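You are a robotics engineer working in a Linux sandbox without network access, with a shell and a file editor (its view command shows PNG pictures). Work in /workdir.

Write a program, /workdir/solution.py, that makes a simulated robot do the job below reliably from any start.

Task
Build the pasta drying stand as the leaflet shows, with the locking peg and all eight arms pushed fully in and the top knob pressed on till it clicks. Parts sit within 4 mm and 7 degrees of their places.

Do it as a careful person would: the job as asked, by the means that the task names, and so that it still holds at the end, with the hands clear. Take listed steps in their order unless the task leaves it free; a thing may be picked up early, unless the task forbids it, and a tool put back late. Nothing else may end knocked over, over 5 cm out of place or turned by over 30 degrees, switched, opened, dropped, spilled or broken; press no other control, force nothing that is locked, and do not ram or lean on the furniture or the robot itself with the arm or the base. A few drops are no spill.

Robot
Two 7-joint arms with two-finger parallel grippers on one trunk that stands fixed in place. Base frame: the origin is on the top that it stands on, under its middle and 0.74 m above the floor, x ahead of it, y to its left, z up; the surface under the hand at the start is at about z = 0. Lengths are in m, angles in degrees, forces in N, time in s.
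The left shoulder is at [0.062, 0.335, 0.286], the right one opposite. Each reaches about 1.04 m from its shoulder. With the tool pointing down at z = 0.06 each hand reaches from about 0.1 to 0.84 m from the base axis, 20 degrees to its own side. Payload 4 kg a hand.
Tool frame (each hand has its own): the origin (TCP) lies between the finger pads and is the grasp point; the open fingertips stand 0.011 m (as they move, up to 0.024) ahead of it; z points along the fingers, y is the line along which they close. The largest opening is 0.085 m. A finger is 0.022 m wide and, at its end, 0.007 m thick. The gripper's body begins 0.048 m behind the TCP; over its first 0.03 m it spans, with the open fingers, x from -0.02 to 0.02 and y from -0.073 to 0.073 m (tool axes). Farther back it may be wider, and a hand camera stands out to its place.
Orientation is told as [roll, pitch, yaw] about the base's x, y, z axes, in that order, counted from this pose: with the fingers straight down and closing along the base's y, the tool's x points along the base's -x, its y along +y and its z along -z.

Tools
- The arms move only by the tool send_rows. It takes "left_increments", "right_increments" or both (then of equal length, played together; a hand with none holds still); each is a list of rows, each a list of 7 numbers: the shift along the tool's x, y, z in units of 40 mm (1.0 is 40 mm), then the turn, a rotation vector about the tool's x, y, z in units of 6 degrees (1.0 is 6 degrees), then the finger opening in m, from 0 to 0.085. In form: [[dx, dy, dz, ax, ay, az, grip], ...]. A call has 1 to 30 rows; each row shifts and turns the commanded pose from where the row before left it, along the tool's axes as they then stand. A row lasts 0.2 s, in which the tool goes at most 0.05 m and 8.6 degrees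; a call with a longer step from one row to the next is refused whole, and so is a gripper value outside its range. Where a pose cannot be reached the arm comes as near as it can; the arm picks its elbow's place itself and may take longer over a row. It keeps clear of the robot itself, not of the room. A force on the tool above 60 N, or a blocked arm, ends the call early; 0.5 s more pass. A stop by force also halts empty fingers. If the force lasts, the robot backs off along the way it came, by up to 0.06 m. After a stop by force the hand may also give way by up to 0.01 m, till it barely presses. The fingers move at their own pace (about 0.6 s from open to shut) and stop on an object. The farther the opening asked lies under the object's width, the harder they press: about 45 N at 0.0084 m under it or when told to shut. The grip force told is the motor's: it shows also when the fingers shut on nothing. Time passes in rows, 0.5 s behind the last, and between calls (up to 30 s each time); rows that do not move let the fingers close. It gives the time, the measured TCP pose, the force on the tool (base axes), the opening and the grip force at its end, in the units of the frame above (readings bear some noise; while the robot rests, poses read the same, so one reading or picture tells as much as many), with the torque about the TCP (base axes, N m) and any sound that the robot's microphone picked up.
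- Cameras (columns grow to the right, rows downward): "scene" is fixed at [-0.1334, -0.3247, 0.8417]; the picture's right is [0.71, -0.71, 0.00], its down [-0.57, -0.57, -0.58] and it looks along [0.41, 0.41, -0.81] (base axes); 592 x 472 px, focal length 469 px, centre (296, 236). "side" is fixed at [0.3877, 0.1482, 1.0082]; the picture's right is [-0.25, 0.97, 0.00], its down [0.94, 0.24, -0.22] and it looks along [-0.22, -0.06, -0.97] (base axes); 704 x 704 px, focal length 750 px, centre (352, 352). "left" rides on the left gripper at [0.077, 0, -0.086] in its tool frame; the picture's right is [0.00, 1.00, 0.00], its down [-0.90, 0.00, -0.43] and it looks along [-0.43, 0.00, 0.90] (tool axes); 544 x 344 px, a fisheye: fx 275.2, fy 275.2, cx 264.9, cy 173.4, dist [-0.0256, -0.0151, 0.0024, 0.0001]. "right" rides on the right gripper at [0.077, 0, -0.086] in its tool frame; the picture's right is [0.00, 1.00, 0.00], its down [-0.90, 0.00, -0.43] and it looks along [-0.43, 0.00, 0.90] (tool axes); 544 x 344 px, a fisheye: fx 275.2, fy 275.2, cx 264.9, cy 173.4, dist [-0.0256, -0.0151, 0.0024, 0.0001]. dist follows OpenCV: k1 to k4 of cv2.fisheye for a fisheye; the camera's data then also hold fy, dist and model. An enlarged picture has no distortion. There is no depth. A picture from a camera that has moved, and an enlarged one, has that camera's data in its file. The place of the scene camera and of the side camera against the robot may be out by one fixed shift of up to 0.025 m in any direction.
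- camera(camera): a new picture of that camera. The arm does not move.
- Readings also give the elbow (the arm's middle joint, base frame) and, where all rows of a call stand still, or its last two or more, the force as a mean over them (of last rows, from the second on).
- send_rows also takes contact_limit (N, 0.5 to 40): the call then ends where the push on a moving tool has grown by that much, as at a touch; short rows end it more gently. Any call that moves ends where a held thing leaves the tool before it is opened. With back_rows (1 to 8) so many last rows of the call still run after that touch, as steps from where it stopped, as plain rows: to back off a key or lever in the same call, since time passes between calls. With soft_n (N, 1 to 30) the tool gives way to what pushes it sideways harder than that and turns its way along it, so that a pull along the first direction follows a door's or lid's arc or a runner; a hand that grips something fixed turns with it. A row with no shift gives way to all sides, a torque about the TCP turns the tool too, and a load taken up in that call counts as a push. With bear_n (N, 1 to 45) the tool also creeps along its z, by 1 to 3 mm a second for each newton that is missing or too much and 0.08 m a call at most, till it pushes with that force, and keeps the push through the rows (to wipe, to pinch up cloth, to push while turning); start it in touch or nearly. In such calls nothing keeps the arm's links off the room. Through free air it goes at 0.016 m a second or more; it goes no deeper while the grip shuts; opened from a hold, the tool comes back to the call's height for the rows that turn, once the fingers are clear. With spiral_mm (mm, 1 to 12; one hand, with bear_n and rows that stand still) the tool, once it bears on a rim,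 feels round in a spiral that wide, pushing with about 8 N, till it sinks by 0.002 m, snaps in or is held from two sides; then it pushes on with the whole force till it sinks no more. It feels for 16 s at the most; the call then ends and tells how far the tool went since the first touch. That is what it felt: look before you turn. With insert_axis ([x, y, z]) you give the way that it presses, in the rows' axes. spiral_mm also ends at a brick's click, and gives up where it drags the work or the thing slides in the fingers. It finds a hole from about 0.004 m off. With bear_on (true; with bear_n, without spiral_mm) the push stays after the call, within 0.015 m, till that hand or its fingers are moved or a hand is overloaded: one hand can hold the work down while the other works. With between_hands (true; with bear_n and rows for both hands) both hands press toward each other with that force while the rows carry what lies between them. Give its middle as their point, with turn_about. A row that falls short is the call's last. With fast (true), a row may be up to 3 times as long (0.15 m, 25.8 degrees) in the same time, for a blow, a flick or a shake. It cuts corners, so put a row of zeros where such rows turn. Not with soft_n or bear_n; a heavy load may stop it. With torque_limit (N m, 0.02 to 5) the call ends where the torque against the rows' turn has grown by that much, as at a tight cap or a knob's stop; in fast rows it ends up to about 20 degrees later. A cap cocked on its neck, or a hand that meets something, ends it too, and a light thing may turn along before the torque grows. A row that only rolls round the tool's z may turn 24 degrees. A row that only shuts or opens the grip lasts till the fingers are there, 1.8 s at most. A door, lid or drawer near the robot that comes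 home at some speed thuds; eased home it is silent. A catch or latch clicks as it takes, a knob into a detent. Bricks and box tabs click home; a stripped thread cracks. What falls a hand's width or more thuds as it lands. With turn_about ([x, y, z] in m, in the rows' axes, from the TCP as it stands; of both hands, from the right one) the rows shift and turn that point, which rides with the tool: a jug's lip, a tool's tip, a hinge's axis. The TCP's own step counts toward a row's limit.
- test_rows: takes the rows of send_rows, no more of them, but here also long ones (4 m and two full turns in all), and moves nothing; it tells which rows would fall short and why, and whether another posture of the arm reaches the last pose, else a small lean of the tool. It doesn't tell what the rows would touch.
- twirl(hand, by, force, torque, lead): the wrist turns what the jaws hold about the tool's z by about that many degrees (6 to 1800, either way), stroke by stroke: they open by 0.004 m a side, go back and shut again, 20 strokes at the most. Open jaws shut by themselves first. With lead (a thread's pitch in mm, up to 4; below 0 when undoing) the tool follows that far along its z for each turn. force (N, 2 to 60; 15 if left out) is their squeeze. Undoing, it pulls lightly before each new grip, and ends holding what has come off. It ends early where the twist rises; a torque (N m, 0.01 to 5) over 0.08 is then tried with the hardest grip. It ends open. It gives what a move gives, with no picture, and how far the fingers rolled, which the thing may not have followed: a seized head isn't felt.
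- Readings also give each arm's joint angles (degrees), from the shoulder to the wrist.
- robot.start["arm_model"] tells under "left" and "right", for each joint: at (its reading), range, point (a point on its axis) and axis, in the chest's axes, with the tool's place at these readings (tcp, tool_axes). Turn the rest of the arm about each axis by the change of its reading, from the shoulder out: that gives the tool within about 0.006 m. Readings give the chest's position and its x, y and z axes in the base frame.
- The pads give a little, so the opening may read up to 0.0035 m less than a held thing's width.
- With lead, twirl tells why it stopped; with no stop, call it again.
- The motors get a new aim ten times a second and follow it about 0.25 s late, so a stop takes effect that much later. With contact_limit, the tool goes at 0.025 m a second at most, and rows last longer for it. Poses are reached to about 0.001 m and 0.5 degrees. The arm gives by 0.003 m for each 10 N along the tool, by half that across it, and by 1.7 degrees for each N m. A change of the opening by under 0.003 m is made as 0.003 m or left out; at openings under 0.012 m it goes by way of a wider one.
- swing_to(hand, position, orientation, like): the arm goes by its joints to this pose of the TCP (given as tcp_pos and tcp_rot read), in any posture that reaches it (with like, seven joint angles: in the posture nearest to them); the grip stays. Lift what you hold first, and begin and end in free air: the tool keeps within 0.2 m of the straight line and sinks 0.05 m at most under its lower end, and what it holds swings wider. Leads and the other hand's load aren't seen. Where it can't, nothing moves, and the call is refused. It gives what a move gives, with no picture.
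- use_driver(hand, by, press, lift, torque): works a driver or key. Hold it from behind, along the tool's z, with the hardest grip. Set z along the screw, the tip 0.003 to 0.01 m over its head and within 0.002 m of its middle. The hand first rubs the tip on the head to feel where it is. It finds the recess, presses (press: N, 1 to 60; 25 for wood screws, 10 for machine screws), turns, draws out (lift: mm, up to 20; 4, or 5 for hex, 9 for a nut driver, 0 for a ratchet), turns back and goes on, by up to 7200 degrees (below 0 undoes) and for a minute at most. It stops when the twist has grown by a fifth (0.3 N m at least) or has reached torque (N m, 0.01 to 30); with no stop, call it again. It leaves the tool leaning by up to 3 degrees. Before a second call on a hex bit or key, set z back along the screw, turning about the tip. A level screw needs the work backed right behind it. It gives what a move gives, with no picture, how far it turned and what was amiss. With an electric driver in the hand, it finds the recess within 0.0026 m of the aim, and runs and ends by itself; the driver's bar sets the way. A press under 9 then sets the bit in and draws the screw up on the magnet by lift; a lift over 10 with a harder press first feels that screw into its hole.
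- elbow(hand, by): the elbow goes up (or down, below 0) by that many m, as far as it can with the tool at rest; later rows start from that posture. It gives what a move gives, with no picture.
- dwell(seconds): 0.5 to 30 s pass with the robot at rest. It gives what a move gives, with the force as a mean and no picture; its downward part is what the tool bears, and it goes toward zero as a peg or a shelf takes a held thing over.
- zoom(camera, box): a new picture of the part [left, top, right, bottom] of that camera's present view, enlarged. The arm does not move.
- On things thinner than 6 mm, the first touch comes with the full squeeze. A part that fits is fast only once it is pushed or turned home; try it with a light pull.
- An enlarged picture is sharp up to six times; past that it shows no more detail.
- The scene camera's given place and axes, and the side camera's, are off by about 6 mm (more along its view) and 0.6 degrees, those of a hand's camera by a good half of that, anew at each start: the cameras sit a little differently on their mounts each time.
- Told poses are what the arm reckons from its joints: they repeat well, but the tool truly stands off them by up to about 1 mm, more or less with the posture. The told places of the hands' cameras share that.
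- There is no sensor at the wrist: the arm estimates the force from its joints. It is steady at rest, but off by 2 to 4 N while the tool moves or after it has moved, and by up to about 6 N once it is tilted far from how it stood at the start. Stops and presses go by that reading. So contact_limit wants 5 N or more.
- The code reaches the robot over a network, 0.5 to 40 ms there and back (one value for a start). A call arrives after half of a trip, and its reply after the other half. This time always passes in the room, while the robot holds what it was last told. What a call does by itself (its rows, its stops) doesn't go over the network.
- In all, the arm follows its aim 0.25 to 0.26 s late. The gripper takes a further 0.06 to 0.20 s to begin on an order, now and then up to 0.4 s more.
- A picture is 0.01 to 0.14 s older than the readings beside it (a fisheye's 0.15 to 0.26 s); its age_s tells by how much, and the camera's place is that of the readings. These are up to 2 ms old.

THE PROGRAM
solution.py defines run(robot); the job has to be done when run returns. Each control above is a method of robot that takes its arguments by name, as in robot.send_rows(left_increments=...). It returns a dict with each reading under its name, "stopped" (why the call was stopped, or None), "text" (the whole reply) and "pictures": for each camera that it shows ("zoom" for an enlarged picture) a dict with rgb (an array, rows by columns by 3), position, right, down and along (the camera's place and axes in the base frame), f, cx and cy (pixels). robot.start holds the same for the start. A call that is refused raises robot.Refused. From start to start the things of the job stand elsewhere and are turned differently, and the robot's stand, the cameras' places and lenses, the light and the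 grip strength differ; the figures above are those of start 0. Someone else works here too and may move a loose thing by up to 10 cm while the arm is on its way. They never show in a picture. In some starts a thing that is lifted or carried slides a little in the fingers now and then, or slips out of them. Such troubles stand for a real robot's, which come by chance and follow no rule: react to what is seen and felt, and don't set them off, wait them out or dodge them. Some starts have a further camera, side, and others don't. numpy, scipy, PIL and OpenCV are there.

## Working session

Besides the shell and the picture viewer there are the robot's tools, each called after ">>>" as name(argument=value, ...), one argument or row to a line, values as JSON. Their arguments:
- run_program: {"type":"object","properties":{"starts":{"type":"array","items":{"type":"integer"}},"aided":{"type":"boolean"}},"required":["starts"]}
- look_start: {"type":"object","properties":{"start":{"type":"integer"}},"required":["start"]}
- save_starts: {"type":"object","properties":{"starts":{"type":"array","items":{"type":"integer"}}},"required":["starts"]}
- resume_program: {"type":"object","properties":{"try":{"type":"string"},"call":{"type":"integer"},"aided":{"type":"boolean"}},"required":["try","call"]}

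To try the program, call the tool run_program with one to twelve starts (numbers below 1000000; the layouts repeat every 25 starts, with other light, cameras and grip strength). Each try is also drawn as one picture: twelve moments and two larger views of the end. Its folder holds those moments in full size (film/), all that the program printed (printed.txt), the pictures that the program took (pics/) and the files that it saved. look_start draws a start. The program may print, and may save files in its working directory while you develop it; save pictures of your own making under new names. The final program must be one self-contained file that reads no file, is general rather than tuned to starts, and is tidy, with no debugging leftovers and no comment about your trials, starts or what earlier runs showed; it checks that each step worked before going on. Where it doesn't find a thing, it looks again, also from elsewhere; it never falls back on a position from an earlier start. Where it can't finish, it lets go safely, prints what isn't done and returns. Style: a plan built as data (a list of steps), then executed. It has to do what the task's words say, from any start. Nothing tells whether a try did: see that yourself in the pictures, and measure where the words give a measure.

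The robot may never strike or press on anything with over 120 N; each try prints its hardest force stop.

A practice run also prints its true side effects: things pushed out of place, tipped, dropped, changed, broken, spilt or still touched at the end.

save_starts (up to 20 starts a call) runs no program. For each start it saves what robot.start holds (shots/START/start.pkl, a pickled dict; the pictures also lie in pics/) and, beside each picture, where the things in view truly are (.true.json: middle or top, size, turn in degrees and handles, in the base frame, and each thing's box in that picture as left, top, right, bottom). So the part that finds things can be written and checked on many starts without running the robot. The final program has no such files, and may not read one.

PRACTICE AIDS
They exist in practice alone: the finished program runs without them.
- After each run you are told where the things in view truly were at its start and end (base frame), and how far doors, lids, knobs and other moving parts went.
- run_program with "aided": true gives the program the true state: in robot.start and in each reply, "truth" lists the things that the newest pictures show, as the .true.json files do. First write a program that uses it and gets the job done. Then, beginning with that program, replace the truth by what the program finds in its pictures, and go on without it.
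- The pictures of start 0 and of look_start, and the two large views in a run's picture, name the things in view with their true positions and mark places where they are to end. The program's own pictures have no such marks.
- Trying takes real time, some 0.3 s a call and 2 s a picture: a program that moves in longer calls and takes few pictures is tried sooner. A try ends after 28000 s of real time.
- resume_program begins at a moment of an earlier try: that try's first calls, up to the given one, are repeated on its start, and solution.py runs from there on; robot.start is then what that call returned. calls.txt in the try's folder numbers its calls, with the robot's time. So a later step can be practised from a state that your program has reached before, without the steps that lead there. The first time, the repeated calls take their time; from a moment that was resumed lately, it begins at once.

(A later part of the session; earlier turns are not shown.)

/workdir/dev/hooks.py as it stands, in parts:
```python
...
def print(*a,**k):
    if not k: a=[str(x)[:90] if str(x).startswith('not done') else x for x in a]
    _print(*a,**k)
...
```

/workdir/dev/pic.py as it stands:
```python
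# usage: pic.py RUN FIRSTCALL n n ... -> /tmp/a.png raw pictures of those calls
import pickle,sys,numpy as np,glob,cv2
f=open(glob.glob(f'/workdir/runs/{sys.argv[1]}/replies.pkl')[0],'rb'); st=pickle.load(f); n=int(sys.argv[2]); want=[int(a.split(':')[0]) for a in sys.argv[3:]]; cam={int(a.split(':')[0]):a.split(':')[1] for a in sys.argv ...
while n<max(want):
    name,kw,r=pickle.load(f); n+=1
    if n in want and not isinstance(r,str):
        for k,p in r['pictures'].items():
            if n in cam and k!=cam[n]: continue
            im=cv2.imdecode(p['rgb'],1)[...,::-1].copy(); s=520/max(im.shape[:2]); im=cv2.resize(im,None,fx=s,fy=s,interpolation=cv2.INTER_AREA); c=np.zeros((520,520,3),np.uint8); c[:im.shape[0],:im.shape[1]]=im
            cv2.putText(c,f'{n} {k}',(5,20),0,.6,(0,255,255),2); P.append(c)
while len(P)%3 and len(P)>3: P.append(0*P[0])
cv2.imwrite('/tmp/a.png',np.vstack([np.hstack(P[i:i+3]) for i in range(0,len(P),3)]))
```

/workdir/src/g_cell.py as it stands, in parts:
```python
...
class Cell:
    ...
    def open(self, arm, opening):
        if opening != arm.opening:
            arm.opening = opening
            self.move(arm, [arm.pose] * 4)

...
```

```bash
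cd /workdir; cat src/e_view.py; cat dev/hooks.py
```

```text
# ---------------------------------------------------------------- pictures

TONES = np.array([(1, 0, 1 / 3), (-1, -1, 1 / 3), (0, 1, 1 / 3)], np.float32)

# A colour, the middle of its tones (see View.tones) in one kind of light, and their deviations.
SWATCHES = (
    (GREEN, -0.21, -0.39, 4.3, 0.05, 0.08, 0.45), (GREEN, -0.20, -0.31, 4.8, 0.05, 0.08, 0.25),
    (GREEN, -0.11, -0.20, 5.2, 0.06, 0.07, 0.18),
    (WHITE, 0.04, -0.22, 4.7, 0.07, 0.11, 0.42), (WHITE, 0.03, -0.08, 5.4, 0.05, 0.08, 0.20),
    (BEECH, 0.33, -0.75, 3.9, 0.11, 0.12, 0.35), (BEECH, 0.29, -0.57, 4.6, 0.08, 0.10, 0.31),
    (BEECH, 0.16, -0.38, 5.2, 0.07, 0.09, 0.20),
    (WALNUT, 0.55, -0.30, 3.1, 0.20, 0.16, 0.25), (WALNUT, 0.62, -0.52, 4.0, 0.11, 0.14, 0.46),
    (WALNUT, 0.35, -0.27, 4.8, 0.12, 0.11, 0.32),
    (RED, 1.07, -0.38, 4.3, 0.19, 0.12, 0.47), (RED, 1.46, -0.56, 4.0, 0.15, 0.11, 0.30),
    (BLUE, -0.60, 0.30, 3.9, 0.14, 0.12, 0.44), (BLUE, -0.26, 0.16, 4.6, 0.08, 0.14, 0.51))


class View:
    """A picture with its camera's pose, and the boxes of the robot that stand in the way."""

    def __init__(self, picture, pose, cover):
        self.rgb, self.pose, self.cover = picture["rgb"], pose, cover
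        self.focal = np.array([picture["f"], picture.get("fy") or picture["f"]])
        self.centre = np.array([picture["cx"], picture["cy"]])
        self.size = np.array(self.rgb.shape[1::-1])
        self.fisheye = picture["dist"] if picture.get("model") == "fisheye" else None

    @property
    def eye(self):
        return self.pose[:3, 3]

    def project(self, points, pose=None):
        pose = self.pose if pose is None else pose
        local = (points - pose[:3, 3]) @ pose[:3, :3]
        if self.fisheye is None:
            return local[..., :2] / np.maximum(local[..., 2:], 1e-4) * self.focal + self.centre
        aside = np.hypot(local[..., :1], local[..., 1:2]) + 1e-9
        angle = np.arctan2(aside, local[..., 2:])
        bent = angle * np.polyval([*self.fisheye[::-1], 1], np.minimum(angle, 1.4) ** 2)
        return local[..., :2] * bent / aside * self.focal + self.centre

    def within(self, pixels, border=2):
        return ((pixels > border) & (pixels < self.size - border)).all(-1)

    def sees(self, points, cover=Boxes()):
        return self.within(self.project(points), 5) & ~(self.cover + cover).crossed(points, self.eye).any(0)

    def smooth(self):
        return cv2.GaussianBlur(self.rgb.astype(np.float32), (0, 0), 0.8) + 12

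    def tones(self):
        """Per pixel, on a log scale: red over green, blue over green, and brightness."""
        return np.log(self.smooth) @ TONES

    def colours(self):
        """Per pixel, how likely each colour is, and a last layer that is zero where the robot is in the way."""
        odds = np.zeros((*self.tones.shape[:2], BLUE + 1), np.float32)
        for colour, *blob in SWATCHES:
            distance = (((self.tones - blob[:3]) / blob[3:]) ** 2).sum(2)
            odds[..., colour] += (1 + distance / 8) ** -5.5 / np.prod(blob[3:])
        free = np.ones(odds.shape[:2], np.float32)
        for corners in self.cover.corners():
            points = ((corners[:, None] + corners) / 2).reshape(-1, 3)
            points = points[unit(points - self.eye) @ self.pose[:3, 2] > 0.25]
            if len(points) > 2:
                cv2.fillConvexPoly(free, cv2.convexHull(self.project(points).astype(np.int32)), 0)
        return np.dstack([odds / (odds.sum(2, keepdims=True) + 0.01), np.ones_like(free)]) * free[..., None]

    def tones_at(self, points):
        columns, rows = np.clip(self.project(points), 0, self.size - 1).astype(int).T
        return self.tones[rows, columns]

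    def edges_across(self, pixels, normals, reach):
        """The strongest edges along each normal: how far off they lie (pixels) and how sure they are."""
        steps = np.arange(-reach - 2, reach + 3)
        profiles = 0
        for aside in (-3, -1, 1, 3):
            spots = pixels[:, None] + normals[:, None] * steps[:, None] + aside * normals[:, None, ::-1] * (1, -1)
            profiles += cv2.remap(self.smooth, (spots - 0.5).astype(np.float32), None, cv2.INTER_LINEAR,
                                  borderMode=cv2.BORDER_REPLICATE) / 4
        slopes, contrasts = (np.linalg.norm((values[:, 2:] - values[:, :-2]) @ TONES * (1, 1, 0.6), axis=2) / 2
                             for values in (profiles, np.log(profiles)))
        before, here, after, contrast = slopes[:, :-2], slopes[:, 1:-1], slopes[:, 2:], contrasts[:, 1:-1]
        places = steps[2:-2] + (after - before) / (2 * np.maximum(2 * here - before - after, 1e-9))
        sureness = np.where((here >= before) & (here > after), contrast ** 2 / (contrast ** 2 + 0.035 ** 2), 0)
        best = np.argsort(-sureness, axis=1)[:, :4 + reach // 10]
        return np.take_along_axis(np.clip(places, -999, 999), best, 1), np.take_along_axis(sureness, best, 1)

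    def shows_rim(self, mouth, pose):
        """Whether there is an edge all round where the mouth of a hole would be, give or take a millimetre."""
        points = carry(pose, mouth.points)
        pixels = self.project(points)
        normals = unit(self.project(carry(pose, mouth.points + 1e-4 * mouth.along)) - pixels)[:, ::-1] * (1, -1)
        scale = self.focal[0] * MM / np.linalg.norm(points[0] - self.eye)
        places, sureness = self.edges_across(pixels, normals, int(2 * scale) + 2)
        shifts = scale * np.array(list(itertools.product(np.linspace(-1.2, 1.2, 9), repeat=2)))
        misses = (places - (shifts @ normals.T)[..., None]) / (0.3 * scale)
        return (sureness * np.exp(-0.5 * misses ** 2)).max(2).mean(1).max() > 0.42


# ---------------------------------------------------------------- finding a shape by its colours

class Survey:
    """Several views laid over each other on level planes above the table."""

    CELL, BORDER = 0.0025, 0.26

    def __init__(self, views, low, high):
        self.views, self.low, self.layers = views, np.array(low), {}
        xs, ys = (np.arange(a - self.BORDER, b + self.BORDER, self.CELL) for a, b in zip(low, high))
        self.grid = np.dstack(np.meshgrid(xs, ys, indexing="ij"))
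        self.size = np.array(self.grid.shape[:2]) - 2 * round(self.BORDER / self.CELL)

    def layer(self, height):
        key = round(height / 0.003)
        if key not in self.layers:
            points = np.dstack([self.grid, np.full(self.grid.shape[:2], key * 0.003)])
            total = 0
            for view in self.views:
                spots = (view.project(points) - 0.5).astype(np.float32)
                planes = cv2.split(view.colours)
                total += np.array([cv2.remap(plane, spots, None, cv2.INTER_LINEAR) for plane in planes])
            self.layers[key] = total[:-1] / (total[-1] + 0.4)
        return self.layers[key]

    def scores(self, shape, rest):
        """For each cell: the best colour contrast across the shape's flanks, and the yaw that gives it."""
        inside, outside, colours = shape.flanks(rest)
        best, yaws = np.zeros(self.size, np.float32), np.zeros(self.size)
        reach = np.linalg.norm(inside[:, :2], axis=1).max()
        for yaw in np.arange(0, 360, np.clip(np.degrees(0.004 / reach), 2.5, 15)):
            total = np.zeros(self.size, np.float32)
            for points, add in ((inside, np.add), (outside, np.subtract)):
                cells = np.round((carry(turn("z", yaw), points)[:, :2] + self.BORDER) / self.CELL).astype(int)
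                for (i, j), height, colour in zip(cells, points[:, 2], colours):
                    add(total, self.layer(height)[colour, i:i + self.size[0], j:j + self.size[1]], out=total)
            yaws[total > best] = yaw
            best = np.maximum(best, total)
        return best / len(inside), yaws

    def likeness(self, shape, pose, cover):
        """From 0 to 1: how well each of the shape's colours fills its outline in the views, and ends there."""
        inside, outside, colours = shape.flanks(pose)
        boxes, fills, spills = shape.boxes.at(pose), [], []
        for view in self.views:
            clear = view.sees(outside, cover) & ~boxes.crossed(2 * outside - view.eye, view.eye).any(0)
            others = np.array([shape.solids[k][0].colour for k in shape.owners])[:, None] != colours
            shown = view.sees(inside, cover) & ~(boxes.crossed(inside, view.eye) & others).any(0)
            for points, use, values in ((inside, shown, fills), (outside, clear, spills)):
                columns, rows = view.project(points[use]).astype(int).T
                values += zip(colours[use], view.colours[rows, columns, colours[use]])
        if not fills or not spills:
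            return 0.0
        seen, shares = np.array(fills).T
        fill = [shares[seen == colour].sum() / ((seen == colour).sum() + 0.3 * (colours == colour).sum())
                for colour in set(colours)]
        return np.prod(fill) ** (1 / len(fill)) * (1 - np.array(spills)[:, 1].mean()) ** 2

    def candidates(self, shape, rests, taken):
        """The likeliest poses, with their likeness, that do not overlap the boxes taken by other things."""
        found = []
        for rest in rests:
            scores, yaws = self.scores(shape, rest)
            peaks = np.argwhere((scores > 0.05) & (scores == cv2.dilate(scores, np.ones((7, 7)))))
            poses = (standing(*self.low + self.CELL * peak, yaws[tuple(peak)]) @ rest
                     for peak in peaks[np.argsort(-scores[tuple(peaks.T)])])
            free = (pose for pose in poses if not shape.clashes(pose, taken))
            found += [(self.likeness(shape, pose, taken), pose) for pose in itertools.islice(free, 25)]
        return sorted(found, key=lambda entry: -entry[0])


# ---------------------------------------------------------------- measuring a pose by edges

def adjoint(pose):
    """Turns a twist in the pose's frame into the same motion in the outer frame."""
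    rotation = pose[:3, :3]
    return np.block([[rotation, np.cross(pose[:3, 3], rotation.T).T], [np.zeros((3, 3)), rotation]])


def spread(millimetres, degrees, pose=np.eye(4), about=None):
    """A covariance of the pose's twist, from deviations along and round the axes of the frame `about`."""
    factor = np.diag(np.r_[np.ones(3) * millimetres * MM, np.radians(np.ones(3) * degrees)])
    if about is not None:
        factor = adjoint(inverse(pose) @ about) @ factor
    return factor @ factor.T


@dataclass
class Match:
    """A twist from the guessed pose, its covariance, the share of edges that agree, and how many were in view."""

    twist: np.ndarray
    covariance: np.ndarray
    support: float
    count: int


def match(view, shape, pose, prior, cover=Boxes()):
    """Fits the shape's edges to the picture, from many starts drawn round the guessed pose."""
    stiffness = np.linalg.inv(prior)
    twists = np.random.default_rng(0).normal(size=(60, 6)) @ np.linalg.cholesky(prior).T
    twist = twists[0] = np.zeros(6)
    for first in (True, False, False):
        now = pose @ from_twist(twist)
        points, along = shape.edges(carry(inverse(now), view.eye))
        seen = view.sees(carry(now, points), cover)
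        if seen.sum() < 8:
            return Match(np.zeros(6), prior, 0.0, 0)
        points, along = points[seen], along[seen]
        pixels = view.project(carry(now, points))
        rates = np.stack([view.project(carry(now, points + step)) - pixels for step in np.eye(3) * 1e-5], 1) / 1e-5
        normals = unit(np.einsum("ni,nij->nj", along, rates))[:, ::-1] * (1, -1)
        pulls = np.einsum("nij,nj->ni", rates, normals)
        jacobian = np.c_[pulls, np.cross(points, pulls)]
        fine = np.hypot(0.8, 0.15 * MM * np.linalg.norm(pulls, axis=1))
        coarse = np.sqrt(np.einsum("ni,ij,nj->n", jacobian, prior, jacobian)) if first else 3 * fine
        places, sureness = view.edges_across(pixels, normals, int(min(3 * coarse.max() + 4, 150)))
        places += (jacobian @ twist)[:, None]
        for share in np.geomspace(0.4, 0.02, 16):
            width = np.maximum(fine, share * coarse)
            misses = places - (twists @ jacobian.T)[..., None]
            weights = sureness * np.exp(-0.5 * (misses / width[:, None]) ** 2)
            agreement = weights.sum(2)
            targets = (weights * places).sum(2) / (agreement + 1e-9)
            trust = agreement / (agreement + 0.1) / width ** 2 * 0.25
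            information = (jacobian.T * trust[:, None]) @ jacobian + stiffness
            twists = np.linalg.solve(information, ((trust * targets) @ jacobian)[..., None])[..., 0]
        merit = 0.25 * np.log(agreement + 0.1).sum(1) - 0.5 * np.einsum("si,ij,sj->s", twists, stiffness, twists)
        best = merit.argmax()
        twist, twists = twists[best], twists[best][None]
    return Match(twist, np.linalg.inv(information[best]), np.minimum(agreement[best], 1).mean(), len(points))


def jitter(view, pose):
    """What the arm's own small errors add to a measured pose."""
    return spread(0.3, 0.06, pose, view.pose)


def measure(views, shape, pose, prior, cover=Boxes()):
    """The pose after all the views, its covariance, and the share of edges that agreed."""
    supports, counts = [], []
    for view in views:
        wider = prior + jitter(view, pose)
        found = match(view, shape, pose, wider, cover)
        gain = prior @ np.linalg.inv(wider)
        pose, prior = pose @ from_twist(gain @ found.twist), prior - gain @ (wider - found.covariance) @ gain.T
        supports.append(found.support)
        counts.append(found.count)
    return pose, prior, np.dot(supports, counts) / (sum(counts) + 5)


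def hand_eye(shots, shape, pose, mount):
    """A camera's mount and the pose of a shape on the table, from views of it with the tool's pose at each.

    Also gives the number of views that agree with the result.
    """
    for millimetres, degrees in ((6, 1.2), (4, 0.8), (1.5, 0.3)):
        prior, sightings = spread(millimetres, degrees), []
        for view, tool in shots:
            view.pose = tool @ mount
            found = match(view, shape, pose, prior)
            if found.support > 0.4:
                doubt = np.linalg.inv(np.linalg.inv(found.covariance) - 0.999 * np.linalg.inv(prior))
                sightings.append((np.c_[np.eye(6), -adjoint(inverse(pose) @ view.pose)],
                                  doubt @ np.linalg.solve(found.covariance, found.twist),
                                  np.linalg.inv(doubt + jitter(view, pose))))
        stiffness = np.linalg.inv(block_diag(spread((10, 10, 0.1), (0.03, 0.03, 3)), spread(5, 0.6)))
        change, weights = np.zeros(12), np.ones(len(sightings))
        for _ in range(10 * bool(sightings)):
            terms = [(weight * effect.T @ trust @ effect, weight * effect.T @ trust @ twist)
                     for weight, (effect, twist, trust) in zip(weights, sightings)]
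            change = np.linalg.solve(sum(term[0] for term in terms) + stiffness, sum(term[1] for term in terms))
            weights = np.array([1 / (1 + (twist - effect @ change) @ trust @ (twist - effect @ change) / 12)
                                for effect, twist, trust in sightings])
        pose, mount = levelled(pose @ from_twist(change[:6])), mount @ from_twist(change[6:])
    return mount, pose, (weights > 0.3).sum()


# ================= development hooks
import pickle,time as _time,traceback
np.set_printoptions(precision=2,suppress=True,linewidth=200)
_KN={'marble base':'marble base','tall post':'tall post','short post':'short post','square hub':'hub','top knob':'top knob','noodle wand':'noodle wand','drying arm':'drying arm','locking peg':'locking peg'}
_T0=_time.time(); _LOG=open('log.txt','w'); _S=dict(n=0,truth=[],t=0,cell=None,m=0)
def log(*a): print('[%d %.0fs]'%(_S['n'],_S['t']),*a,file=_LOG,flush=True)
class _Robot:
    def __init__(s,r): s._r=r; s.start=r.start; s.Refused=r.Refused; s._rec=open('replies.pkl','wb'); pickle.dump(s._slim(r.start),s._rec)
    def _slim(s,d):
        d=dict(d); d['pictures']={k:dict(p,rgb=cv2.imencode('.png',p['rgb'])[1]) for k,p in (d.get('pictures') or {}).items()}; return d
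    def __getattr__(s,name):
        def call(**kw):
            _S['n']+=1
            if _time.time()-_T0>_S.get('limit',3000): log('TIME LIMIT'); print('DEV TIME LIMIT'); raise SystemExit
            try: r=getattr(s._r,name)(**kw)
            except s.Refused as e: log('REFUSED',name,e); pickle.dump((name,kw,str(e)),s._rec); raise
            pickle.dump((name,kw,s._slim(r)),s._rec); s._rec.flush()
            _S['t']=r.get('time_s',_S['t'])
            if r.get('truth'): _S['truth']=r['truth']
            nk={k:r[k] for k in set(r)-_S.setdefault('keys',set(r)|{'stopped','truth'}) if 'allow a turn' not in k and 'mean force' not in k and not k.startswith('stopped')}
            if name=='send_rows' and nk: log('NEW KEYS',nk)
            extra=[x for x in r['text'].split('\n') if x.strip() and not x.startswith(('left_','right_','chest','time_s','left joints','right joints'))] if name not in('zoom','camera') else []
            h='left' if 'left_increments' in kw or kw.get('hand')=='left' else 'right'
            if extra or name=='swing_to' or 'contact_limit' in kw or 'bear_n' in kw: log('   ',name,h,{k:v for k,v in kw.items() if k in('contact_limit','bear_n')},r.get(h+'_tcp_pos'),'F',r.get(h+'_wrist_force'),'op',r.get(h+'_opening'),' '.join(extra)[:260])
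            return r
        return call
_measure=measure
def measure(views,shape,pose,prior,cover=Boxes()):
    out=_measure(views,shape,pose,prior,cover); d=to_twist(inverse(pose)@out[0]); c=carry(out[0],shape.middle)
    name=next((k.name for k in globals().values() if isinstance(k,Kind) and k.shape is shape),'group%d'%len(shape.solids))
    tr=[t for t in _S['truth'] if _KN.get(t['name'])==name]; e=''
    if tr: t=min(tr,key=lambda t:np.linalg.norm(c-t['centre'])); e='err %s tilt %s'%(((c-t['centre'])*1e3).round(1),t['tilt'])
    log('  measure',name,len(views),'sup %.2f'%out[2],'d',(d[:3]*1e3).round(1),np.degrees(d[3:]).round(1),'sd',(np.sqrt(np.diag(out[1])[:3])*1e3).round(1),e)
    return out
def _trace(cls,name,show=lambda s,a,r:''):
    f=getattr(cls,name,None)
    if f is None: return
    def g(s,*a,**k):
        t=_time.process_time(); _S['cell']=s
        r=f(s,*a,**k)
        log(name,show(s,a,r),'cpu %.1f'%(_time.process_time()-t)); return r
    setattr(cls,name,g)
_trace(Scout,'calibrate',lambda s,a,r:(a[0],(lambda m:(m[:3]*1e3,np.degrees(m[3:])))(to_twist(inverse(s.arms[HANDS.index(a[0])].lens.pose)@s.arms[HANDS.index(a[0])].mount)),s.stand['base'].pose[:3,3]*1e3,round(heading(s.stand['base'].pose),1)))
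_trace(Scout,'find',lambda s,a,r:(a[0][-1][0].name,r,s.things[-1].middle*1e3 if r else '',round(heading(s.things[-1].pose)) if r else ''))
_T=Trouble.__init__
def _tinit(s,*a): Exception.__init__(s,*a); log('TROUBLE',*a)
Trouble.__init__=_tinit
Slip.__init__=_tinit
_print=print
def print(*a,**k):
    if not k: a=[str(x)[:90] if str(x).startswith('not done') else x for x in a]
    _print(*a,**k)
_trace(Scout,'find_cross_hole',lambda s,a,r:(r,round(heading(a[1].pose))))
_trace(Builder,'plan',lambda s,a,r:(a[0].name,(r[0].middle*1e3).round(),r[1].grasp and (r[1].grasp.arm.name,'grip',(a[0].kind.grips+a[0].kind.spares).index(r[1].grasp.grip),'tilt %.0f'%tilt(r[1].tool),'cost %.1f'%r[1].cost),None if r[2] is None else r[2][:3,3]))
_trace(Builder,'rake',lambda s,a,r:a[0].middle*1e3)
for _n in('set_down','relocate','press','find_stand'): _trace(Builder,_n,lambda s,a,r:(getattr(a[0],'name','') if a else '',r if isinstance(r,(bool,np.bool_)) else ''))
def _true_out(s,step,thing):
    c=thing.middle; tr=[t for t in _S['truth'] if _KN.get(t['name'])==thing.kind.name]; host=s.stand[step.host]; th=[t for t in _S['truth'] if _KN.get(t['name'])==host.kind.name]
    if not tr or not th: return '?'
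    t=min(tr,key=lambda t:np.linalg.norm(c-t['centre'])); h=min(th,key=lambda t:np.linalg.norm(host.middle-t['centre'])); seat=s.seat(step)
    return '%.1f'%((np.array(t['centre'])-h['centre']-(carry(seat,thing.kind.shape.middle)-host.middle))@seat[:3,2]*1e3)
_trace(Builder,'sunk',lambda s,a,r:('%.1f of %.1f'%(r*1e3,a[0].depth),'true out',_true_out(s,a[0],s.held.thing)))
_trace(Builder,'look_over',lambda s,a,r:(a[0].name,s.offset(a[0],s.stand[a[0].name])*1e3,'true out',_true_out(s,a[0],s.stand[a[0].name]),'yaw %.1f'%heading(inverse(s.stand['base'].pose)@s.stand[a[0].host if a[0].level else a[0].name].pose)))
_KINDS=[k for k in list(globals().values()) if isinstance(k,Kind)]
def _save(b,name):
    st=dict(b.robot.start); st['pictures']={k:dict(p,rgb=p['rgb'].shape) for k,p in st['pictures'].items() if k in HANDS}; st.pop('truth',0); st.pop('text',0)
    d=dict(start=st,n=_S['n'],task=name,mounts=[a.mount for a in b.arms],openings=[a.opening for a in b.arms],readings={k:v for k,v in b.readings.items() if k not in('pictures','truth')},
      things=[(t.kind.name,t.pose,t.lost,t.meant and t.meant.name,t.step and t.step.name) for t in b.things])
    pickle.dump(d,open('state_%03d_%s.pkl'%(_S['n'],name.replace(' the ',' ').replace(' ','_')),'wb'))
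def _load(robot,d):
    st=d['start']; st['pictures']={k:dict(p,rgb=np.zeros(p['rgb'],np.uint8)) for k,p in st['pictures'].items()}; robot.start=st
    b=Builder(robot); b.readings.update(d['readings']); b.unexplored=Boxes(); _S['n']=d['n']
    for a,m,o in zip(b.arms,d['mounts'],d['openings']): a.mount,a.opening=m,o
    b.things=[Thing(next(k for k in _KINDS if k.name==n),p,l,STEPS.get(m),STEPS.get(s)) for n,p,l,m,s in d['things']]
    b.fixtures+=BEHIND_LEAFLET.at(shift(next(t for t in b.things if t.kind is LEAFLET).pose[0,3]))
    b.stand={'base':b.things[0],**{n:t for n in STEPS for t in b.things if t.step is STEPS[n]}}
    return b
_carry_out=carry_out
def carry_out(b,task,*a):
    _S['cell']=b
    if task.startswith(('fit','check','keep the top')): _save(b,task)
    log('=====',task)
    if task.replace(' the ',' ')==_S.get('stop'): raise SystemExit
    return _carry_out(b,task,*a)
_run=run
def run(robot):
    t=_time.time(); r=_Robot(robot)
    if 'STATE' in globals():
        d=pickle.loads(STATE); b=_load(r,d); globals()['Builder']=lambda robot:b
        del PLAN[:[p[0] for p in PLAN].index(_S.get('from',d.get('task')))]; _S.get('patch',lambda b:0)(b)
    try: _run(r)
    except SystemExit: pass
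    except BaseException: log(traceback.format_exc()); print(traceback.format_exc()[-300:])
    print('calls',_S['n'],'real %.0f cpu %.0f'%(_time.time()-t,_time.process_time()))
# deliberate drops, to test the recovery
_follow=Arm.follow
def _dropping(arm,poses,**o):
    c=_S['cell']; D=_S.get('drops',{}); task=_S.get('task','')
    if c is None or not c.holds(arm) or task not in D or o: _S['mv']=0; return _follow(arm,poses,**o)
    _S['mv']=_S.get('mv',0)+1; k,f=D[task]
    if _S['mv']<k: return _follow(arm,poses,**o)
    del D[task]; i=int(f*(len(poses)-1))+1; _follow(arm,poses[:i]); log('DROP',task,(k,f),c.held.thing.kind.name,(carry(arm.pose@c.held.hold,c.held.thing.kind.shape.middle)*1e3).round())
    arm.opening=min(.085,c.held.grip.width*MM+.006); _follow(arm,(straight(arm.pose,poses[min(i+1,len(poses)-1)],.02)*1+[None]*0)[:3]); _follow(arm,[arm.pose]*2); arm.opening=0.0; _follow(arm,[arm.pose]*4)
    log('  TRUTH',[(t['centre'],t['yaw'],t['tilt'],t['foot_top_z']) for t in _S['truth'] if _KN.get(t['name'])==c.held.thing.kind.name and not any(np.linalg.norm(o.middle-t['centre'])<.005 for o in c.things if o is not c.held.thing)])
Arm.follow=_dropping
_carry_out2=carry_out
def carry_out(b,task,*a):
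    _S['task']=task
    if 'pdrop' in _S and 'drops' not in _S:
        g=np.random.default_rng(int(abs(b.things[0].pose[0,3])*1e6)) if b.things else None
        if g: _S['drops']={p[0]:(int(g.choice([1,2,2,2,3])),round(float(g.random()),2)) for p in PLAN if p[0].startswith('fit') and g.random()<_S['pdrop'](p[0])}; log('DROPS',_S['drops'])
    ok=_carry_out2(b,task,*a)
    if not ok and task.startswith('fit') and 'drops' in _S and any(w in task for w in(' arm','wand','knob','peg')) and not b.held:
        log('SKIPPED',task); print('DEV SKIP',task); b.things=[t for t in b.things if not t.lost]; PLAN[:]=[p for p in PLAN if p[0]!=task.replace('fit','check') or p[0]==task]; return True
    return ok
_trace(Scout,'whereabouts',lambda s,a,r:[(carry(p,a[0].kind.shape.middle)*1e3).round().tolist() for p in distinct(r,a[0].kind.shape)[:5]])
```

```bash
cd /workdir; for r in 034_start28 034_start27 033_start29 032_start25 023_start3 023_start2; do echo == $r; grep -E "plan " runs/$r/log.txt | grep -E "arm" | cut -c1-200; done
```

```text
== 034_start28
[207 464s] plan ('lower arm 1', array([ 193., -118.,   20.]), ('left', 'grip', 0, 'tilt 0', 'cost 0.8'), None) cpu 3.8
[240 517s] plan ('lower arm 2', array([ 196., -150.,   20.]), ('left', 'grip', 0, 'tilt 0', 'cost 0.8'), None) cpu 2.8
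[268 556s] plan ('lower arm 3', array([ 198., -182.,   20.]), ('left', 'grip', 0, 'tilt 0', 'cost 1.0'), None) cpu 3.5
[298 605s] plan ('lower arm 4', array([ 201., -213.,   20.]), ('left', 'grip', 0, 'tilt 0', 'cost 0.9'), None) cpu 2.1
[382 750s] plan ('upper arm 1', array([ 204., -245.,   20.]), ('left', 'grip', 0, 'tilt 10', 'cost 1.3'), None) cpu 2.3
[412 797s] plan ('upper arm 2', array([ 206., -277.,   20.]), ('left', 'grip', 1, 'tilt 18', 'cost 1.5'), None) cpu 1.9
[455 853s] plan ('upper arm 3', array([ 209., -309.,   20.]), ('left', 'grip', 1, 'tilt 25', 'cost 2.3'), None) cpu 3.0
[484 900s] plan ('upper arm 4', array([ 211., -341.,   20.]), ('left', 'grip', 1, 'tilt 25', 'cost 2.1'), None) cpu 2.4
[532 986s] plan ('upper arm 4', array([104.,  74.,   6.]), None, None) cpu 5.5
[552 1084s] plan ('upper arm 4', array([104.,  74.,   6.]), None, None) cpu 5.3
[572 1180s] plan ('upper arm 4', array([105.,  74.,   6.]), None, None) cpu 5.0
[594 1284s] plan ('upper arm 4', array([105.,  74.,   6.]), None, None) cpu 5.8
[615 1388s] plan ('upper arm 4', array([105.,  74.,   6.]), None, None) cpu 6.1
[635 1485s] plan ('upper arm 4', array([104.,  74.,   6.]), None, None) cpu 6.1
[655 1581s] plan ('upper arm 4', array([104.,  74.,   6.]), None, None) cpu 5.4
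== 034_start27
[212 493s] plan ('lower arm 1', array([ 199., -158.,   20.]), ('left', 'grip', 0, 'tilt 0', 'cost 0.8'), None) cpu 3.8
[244 544s] plan ('lower arm 2', array([ 200., -190.,   20.]), ('left', 'grip', 0, 'tilt 0', 'cost 0.8'), None) cpu 2.3
[272 581s] plan ('lower arm 3', array([ 202., -222.,   20.]), ('left', 'grip', 0, 'tilt 0', 'cost 1.8'), None) cpu 3.6
[302 634s] plan ('lower arm 4', array([ 203., -254.,   20.]), ('left', 'grip', 0, 'tilt 15', 'cost 1.1'), None) cpu 1.7
[384 770s] plan ('upper arm 1', array([ 208., -382.,   20.]), ('right', 'grip', 1, 'tilt 25', 'cost 3.6'), None) cpu 2.6
[415 817s] plan ('upper arm 2', array([ 204., -286.,   20.]), ('right', 'grip', 1, 'tilt 25', 'cost 3.8'), None) cpu 2.0
[559 1073s] plan ('upper arm 3', array([ 207., -350.,   20.]), ('right', 'grip', 1, 'tilt 25', 'cost 4.1'), None) cpu 1.8
[588 1118s] plan ('upper arm 4', array([ 205., -318.,   20.]), ('right', 'grip', 1, 'tilt 25', 'cost 4.1'), None) cpu 2.6
== 033_start29
[216 463s] plan ('lower arm 1', array([ 314., -211.,   20.]), ('right', 'grip', 0, 'tilt 15', 'cost 0.8'), None) cpu 1.5
[247 509s] plan ('lower arm 2', array([ 299., -239.,   20.]), ('left', 'grip', 0, 'tilt 0', 'cost 1.0'), None) cpu 1.5
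[278 559s] plan ('lower arm 3', array([ 283., -267.,   20.]), ('left', 'grip', 0, 'tilt 0', 'cost 1.2'), None) cpu 1.7
[307 602s] plan ('lower arm 4', array([ 268., -295.,   20.]), ('left', 'grip', 0, 'tilt 15', 'cost 0.8'), None) cpu 1.1
[389 735s] plan ('upper arm 1', array([ 252., -323.,   20.]), ('left', 'grip', 0, 'tilt 15', 'cost 1.1'), None) cpu 1.1
[418 780s] plan ('upper arm 2', array([ 237., -351.,   20.]), ('left', 'grip', 0, 'tilt 15', 'cost 1.0'), None) cpu 0.8
[446 819s] plan ('upper arm 3', array([ 222., -379.,   20.]), ('left', 'grip', 0, 'tilt 18', 'cost 1.6'), None) cpu 1.1
[474 858s] plan ('upper arm 4', array([ 206., -407.,   20.]), ('left', 'grip', 1, 'tilt 30', 'cost 1.8'), None) cpu 1.4
== 032_start25
== 023_start3
[216 452s] plan ('lower arm 1', 'left', array([ 194., -118.,   20.]), 'grip', 0, 'tilt 0', 'cost 0.8', None) cpu 1.8
[249 501s] plan ('lower arm 2', 'left', array([ 196., -150.,   20.]), 'grip', 0, 'tilt 0', 'cost 0.8', None) cpu 1.7
[277 537s] plan ('lower arm 3', 'left', array([ 199., -182.,   20.]), 'grip', 0, 'tilt 0', 'cost 1.0', None) cpu 2.0
[307 583s] plan ('lower arm 4', 'left', array([ 201., -214.,   20.]), 'grip', 0, 'tilt 0', 'cost 0.9', None) cpu 1.5
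[389 719s] plan ('upper arm 1', 'left', array([ 204., -245.,   20.]), 'grip', 0, 'tilt 10', 'cost 1.3', None) cpu 1.5
[418 764s] plan ('upper arm 2', 'left', array([ 206., -277.,   20.]), 'grip', 0, 'tilt 10', 'cost 1.2', None) cpu 0.9
[446 800s] plan ('upper arm 3', 'left', array([ 209., -309.,   20.]), 'grip', 1, 'tilt 18', 'cost 1.6', None) cpu 1.4
[475 844s] plan ('upper arm 4', 'left', array([ 211., -341.,   20.]), 'grip', 1, 'tilt 18', 'cost 1.4', None) cpu 1.0
== 023_start2
[231 554s] plan ('lower arm 1', 'left', array([ 200., -158.,   20.]), 'grip', 0, 'tilt 0', 'cost 0.8', None) cpu 1.8
[263 606s] plan ('lower arm 2', 'left', array([ 201., -190.,   20.]), 'grip', 0, 'tilt 0', 'cost 0.8', None) cpu 1.7
[306 660s] plan ('lower arm 3', 'left', array([ 202., -222.,   20.]), 'grip', 0, 'tilt 10', 'cost 1.4', None) cpu 2.1
[336 710s] plan ('lower arm 4', 'left', array([ 203., -254.,   20.]), 'grip', 0, 'tilt 10', 'cost 1.0', None) cpu 1.1
[417 836s] plan ('upper arm 1', 'left', array([ 204., -286.,   20.]), 'grip', 1, 'tilt 18', 'cost 1.5', None) cpu 1.2
[449 890s] plan ('upper arm 2', 'left', array([ 205., -318.,   20.]), 'grip', 1, 'tilt 18', 'cost 1.5', None) cpu 1.0
[477 930s] plan ('upper arm 3', 'left', array([ 206., -350.,   20.]), 'grip', 1, 'tilt 18', 'cost 1.5', None) cpu 1.2
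[505 970s] plan ('upper arm 4', 'left', array([ 207., -382.,   20.]), 'grip', 1, 'tilt 18', 'cost 1.4', None) cpu 1.3grep: runs/032_start25/log.txt: No such file or directory
```

```bash
cd /workdir; sed -n '/fit the upper arm 3/,/plan .*104\./p' runs/034_start28/log.txt | cut -c1-220 | head -90; cat dev/show.py
```

```text
[455 853s] ===== fit the upper arm 3
[455 853s] plan ('upper arm 3', array([ 209., -309.,   20.]), ('left', 'grip', 1, 'tilt 25', 'cost 2.3'), None) cpu 3.0
[457 869s]     swing_to left {} [0.238, -0.2872, 0.3596] F [-1.4, 0.3, -1.8] op 0.0187 
[459 872s]   measure drying arm 1 sup 0.87 d [ 0.4 -0.2 -0.6] [-0.1 -0.2 -0. ] sd [0.5 0.4 0.4] err [ 1.2 -0.  -0.7] tilt 0
[461 875s]     send_rows left {'contact_limit': 12.0} [0.2186, -0.3036, 0.0389] F [-1.1, -0.4, -1.7] op 0.0187 
[465 885s]   measure group26 1 sup 0.65 d [1.  0.4 0.2] [ 0.1 -0.   0.4] sd [0.6 0.6 0.6] 
[466 885s]   measure hub 1 sup 0.75 d [-0.3 -0.3  0.7] [-0.   0.4  0.5] sd [0.4 0.4 0.5] err [ 0.2 -0.9  0.9] tilt 0
[470 888s]   measure drying arm 3 sup 0.77 d [0.8 0.1 0. ] [ 0.   1.1 -0. ] sd [0.4 0.2 0.2] err [ 0.5 -0.2  0.5] tilt 32
[470 888s]   measure drying arm 3 sup 0.78 d [ 0.7  0.1 -0.1] [ 0.   1.6 -0. ] sd [0.4 0.2 0.3] err [ 0.6 -0.4  1.1] tilt 32
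[470 888s]   measure drying arm 3 sup 0.78 d [ 0.7  0.1 -0.1] [ 0.   1.7 -0. ] sd [0.4 0.2 0.3] err [ 0.6 -0.4  1.1] tilt 32
[473 891s]   measure hub 1 sup 0.00 d [ 0. -0. -0.] [ 0. -0. -0.] sd [0.4 1.  1. ] err [ 0.2 -0.9  0.9] tilt 0
[476 894s]     send_rows left {'contact_limit': 8.0} [0.2065, 0.1448, 0.2549] F [-1.8, 0.6, 1.4] op 0.0101 
[477 894s] sunk ('6.9 of 18.4', 'true out', '11.6') cpu 0.0
[478 896s]     send_rows left {'contact_limit': 8.0} [0.2176, 0.1378, 0.255] F [-1.2, 0.8, 1.3] op 0.0101 
[479 896s] sunk ('20.0 of 18.4', 'true out', '-0.1') cpu 0.0
[482 900s]   measure group26 1 sup 0.60 d [0.4 1.5 0.4] [0.  0.  0.2] sd [0.6 0.6 0.6] 
[483 900s]   measure hub 1 sup 0.69 d [-0.6 -0.3 -0.2] [-0.1  0.   0.9] sd [0.5 0.4 0.5] err [1.4 0.1 0.2] tilt 0
[484 900s]   measure drying arm 1 sup 0.82 d [0.2 0.6 0. ] [ 1.4 -0.3 -0. ] sd [0.5 0.3 0.6] err [ 0.5 -0.7  1.2] tilt 36
[484 900s] look_over ('upper arm 3', array([-0.19,  0.6 ,  0.02]), 'true out', '-0.3', 'yaw 45.9') cpu 0.2
[484 900s] ===== fit the upper arm 4
[484 900s] plan ('upper arm 4', array([ 211., -341.,   20.]), ('left', 'grip', 1, 'tilt 25', 'cost 2.1'), None) cpu 2.4
[486 906s]   measure drying arm 1 sup 0.86 d [-0.3 -0.  -0.5] [-0.1  0.  -0. ] sd [0.5 0.4 0.4] err [ 0.7 -0.2 -0.2] tilt 0
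[488 910s]     send_rows left {'contact_limit': 12.0} [0.221, -0.3352, 0.0383] F [-0.3, 0.9, 0.2] op 0.0184 
[492 920s]   measure group26 1 sup 0.55 d [-1.8  0.3 -0.8] [ 0.4  0.2 -0.8] sd [0.7 0.7 0.6] 
[493 920s]   measure hub 1 sup 0.67 d [-0.1  0.  -1.4] [ 0.  -0.2  0.5] sd [0.4 0.4 0.6] err [-0.2  1.  -2.2] tilt 0
[497 923s]   measure drying arm 3 sup 0.74 d [ 0.6 -0.4 -0.5] [-0.4  1.2  0.1] sd [0.5 0.2 0.3] err [-0.2  0.6  1.7] tilt 23
[497 923s]   measure drying arm 3 sup 0.76 d [ 0.7 -0.4 -0.7] [-0.4  1.6  0.1] sd [0.5 0.2 0.3] err [-0.1  0.7  2.1] tilt 23
[497 923s]   measure drying arm 3 sup 0.76 d [ 0.7 -0.4 -0.7] [-0.4  1.6  0.1] sd [0.5 0.2 0.3] err [-0.1  0.8  2.2] tilt 23
[500 926s]   measure hub 1 sup 0.00 d [-0. -0.  0.] [-0. -0. -0.] sd [1.  0.4 1. ] err [-0.2  1.  -2.2] tilt 0
[503 929s]     send_rows left {'contact_limit': 8.0} [0.2289, 0.0332, 0.2501] F [-0.8, -0.5, -0.7] op 0.0101 
[504 929s] sunk ('7.3 of 18.4', 'true out', '18.3') cpu 0.0
[505 932s]     send_rows left {'contact_limit': 8.0} [0.2329, 0.0424, 0.2515] F [-4.5, -5.3, 0.8] op 0.0097 
[506 932s] sunk ('17.0 of 18.4', 'true out', '19.5') cpu 0.0
[507 934s] NEW KEYS {'heard': 'thud, thud'}
[507 934s]     send_rows left {} [0.2329, 0.0426, 0.2516] F [-0.4, -0.4, -0.8] op 0.0194 heard: thud, thud
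[509 935s]   measure group26 1 sup 0.66 d [0.9 0.  0.5] [0.2 0.1 0. ] sd [0.6 0.6 0.5] 
[510 935s]   measure hub 1 sup 0.64 d [ 0.6 -0.5  0. ] [-0.2  0.  -0.3] sd [0.4 0.5 0.5] err [1.1 0.  0.6] tilt 0
[511 935s]   measure drying arm 1 sup 0.07 d [-0.3  0.1  7.7] [-2.2 -0.5 -0. ] sd [0.6 0.4 1.1] err [-62.8   7.3  75.8] tilt 3
[513 941s]   measure group26 1 sup 0.73 d [-1.8 -2.2 -0. ] [-0.2  0.5  0.2] sd [0.7 0.6 0.5] 
[514 941s]   measure hub 1 sup 0.79 d [ 0.3 -0.1  0.5] [ 0.1 -0.1  0.7] sd [0.4 0.4 0.4] err [ 0.7 -0.2  0.4] tilt 0
[515 941s]   measure drying arm 1 sup 0.08 d [ 0.2 -0.1 -5.1] [ 0.4 -0.2  0. ] sd [0.5 0.4 0.6] err [ 35.7 -49.4  74. ] tilt 15
[517 946s]   measure group26 1 sup 0.65 d [0.8 0.9 0.1] [ 0.1  0.2 -0.2] sd [0.6 0.6 0.5] 
[518 946s]   measure hub 1 sup 0.79 d [0.5 0.2 0. ] [ 0.1 -0.  -0.5] sd [0.4 0.6 0.5] err [ 1.  -0.3  0.1] tilt 0
[519 946s]   measure drying arm 1 sup 0.11 d [ 0.4 -0.  -9.8] [ 0.1  0.1 -0. ] sd [0.5 0.4 0.4] err [ 38.5 -45.4  73.2] tilt 15
[519 946s] TROUBLE the upper arm 4 is not in its place
[528 970s] whereabouts [[103.0, 75.0, 6.0], [308.0, 290.0, 6.0], [90.0, 50.0, 6.0], [191.0, 84.0, 25.0], [130.0, 93.0, 6.0]] cpu 7.5
[530 984s]   measure drying arm 1 sup 0.75 d [0.7 1.6 2.1] [ 1.2 -1.3 -0. ] sd [0.6 0.4 0.4] err [-0.9  0.8  1.1] tilt 20
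[532 986s]   measure drying arm 2 sup 0.76 d [0.5 1.6 2.1] [ 1.2 -1.2 -0. ] sd [0.4 0.3 0.3] err [-0.9  0.8  1.2] tilt 20
[532 986s] relocate ('', '') cpu 9.6
[532 986s] plan ('upper arm 4', array([104.,  74.,   6.]), None, None) cpu 5.5
# usage: show.py RUN n n n-m ...   (magenta: guess, cyan: fit)
from base import *
rec=record(sys.argv[1]); want=set()
for a in sys.argv[2:]:
    x=list(map(int,a.split('-'))); want|=set(range(x[0],x[-1]+1))
ims=[picture(r,k) for r in rec if r['n'] in want for k in range(len(r['views'])) if len(r['views'])<5]
sheet(ims,'/tmp/a.png',3 if len(ims)<7 else 4,size=None if len(ims)<7 else (440,440))
```

```bash
cd /workdir; python3 dev/pic.py 034_start28 0 492 493 495 500 504 506; python3 -c "
from PIL import Image; print(Image.open('/tmp/a.png').size)"
```

```text
(1560, 1040)
```

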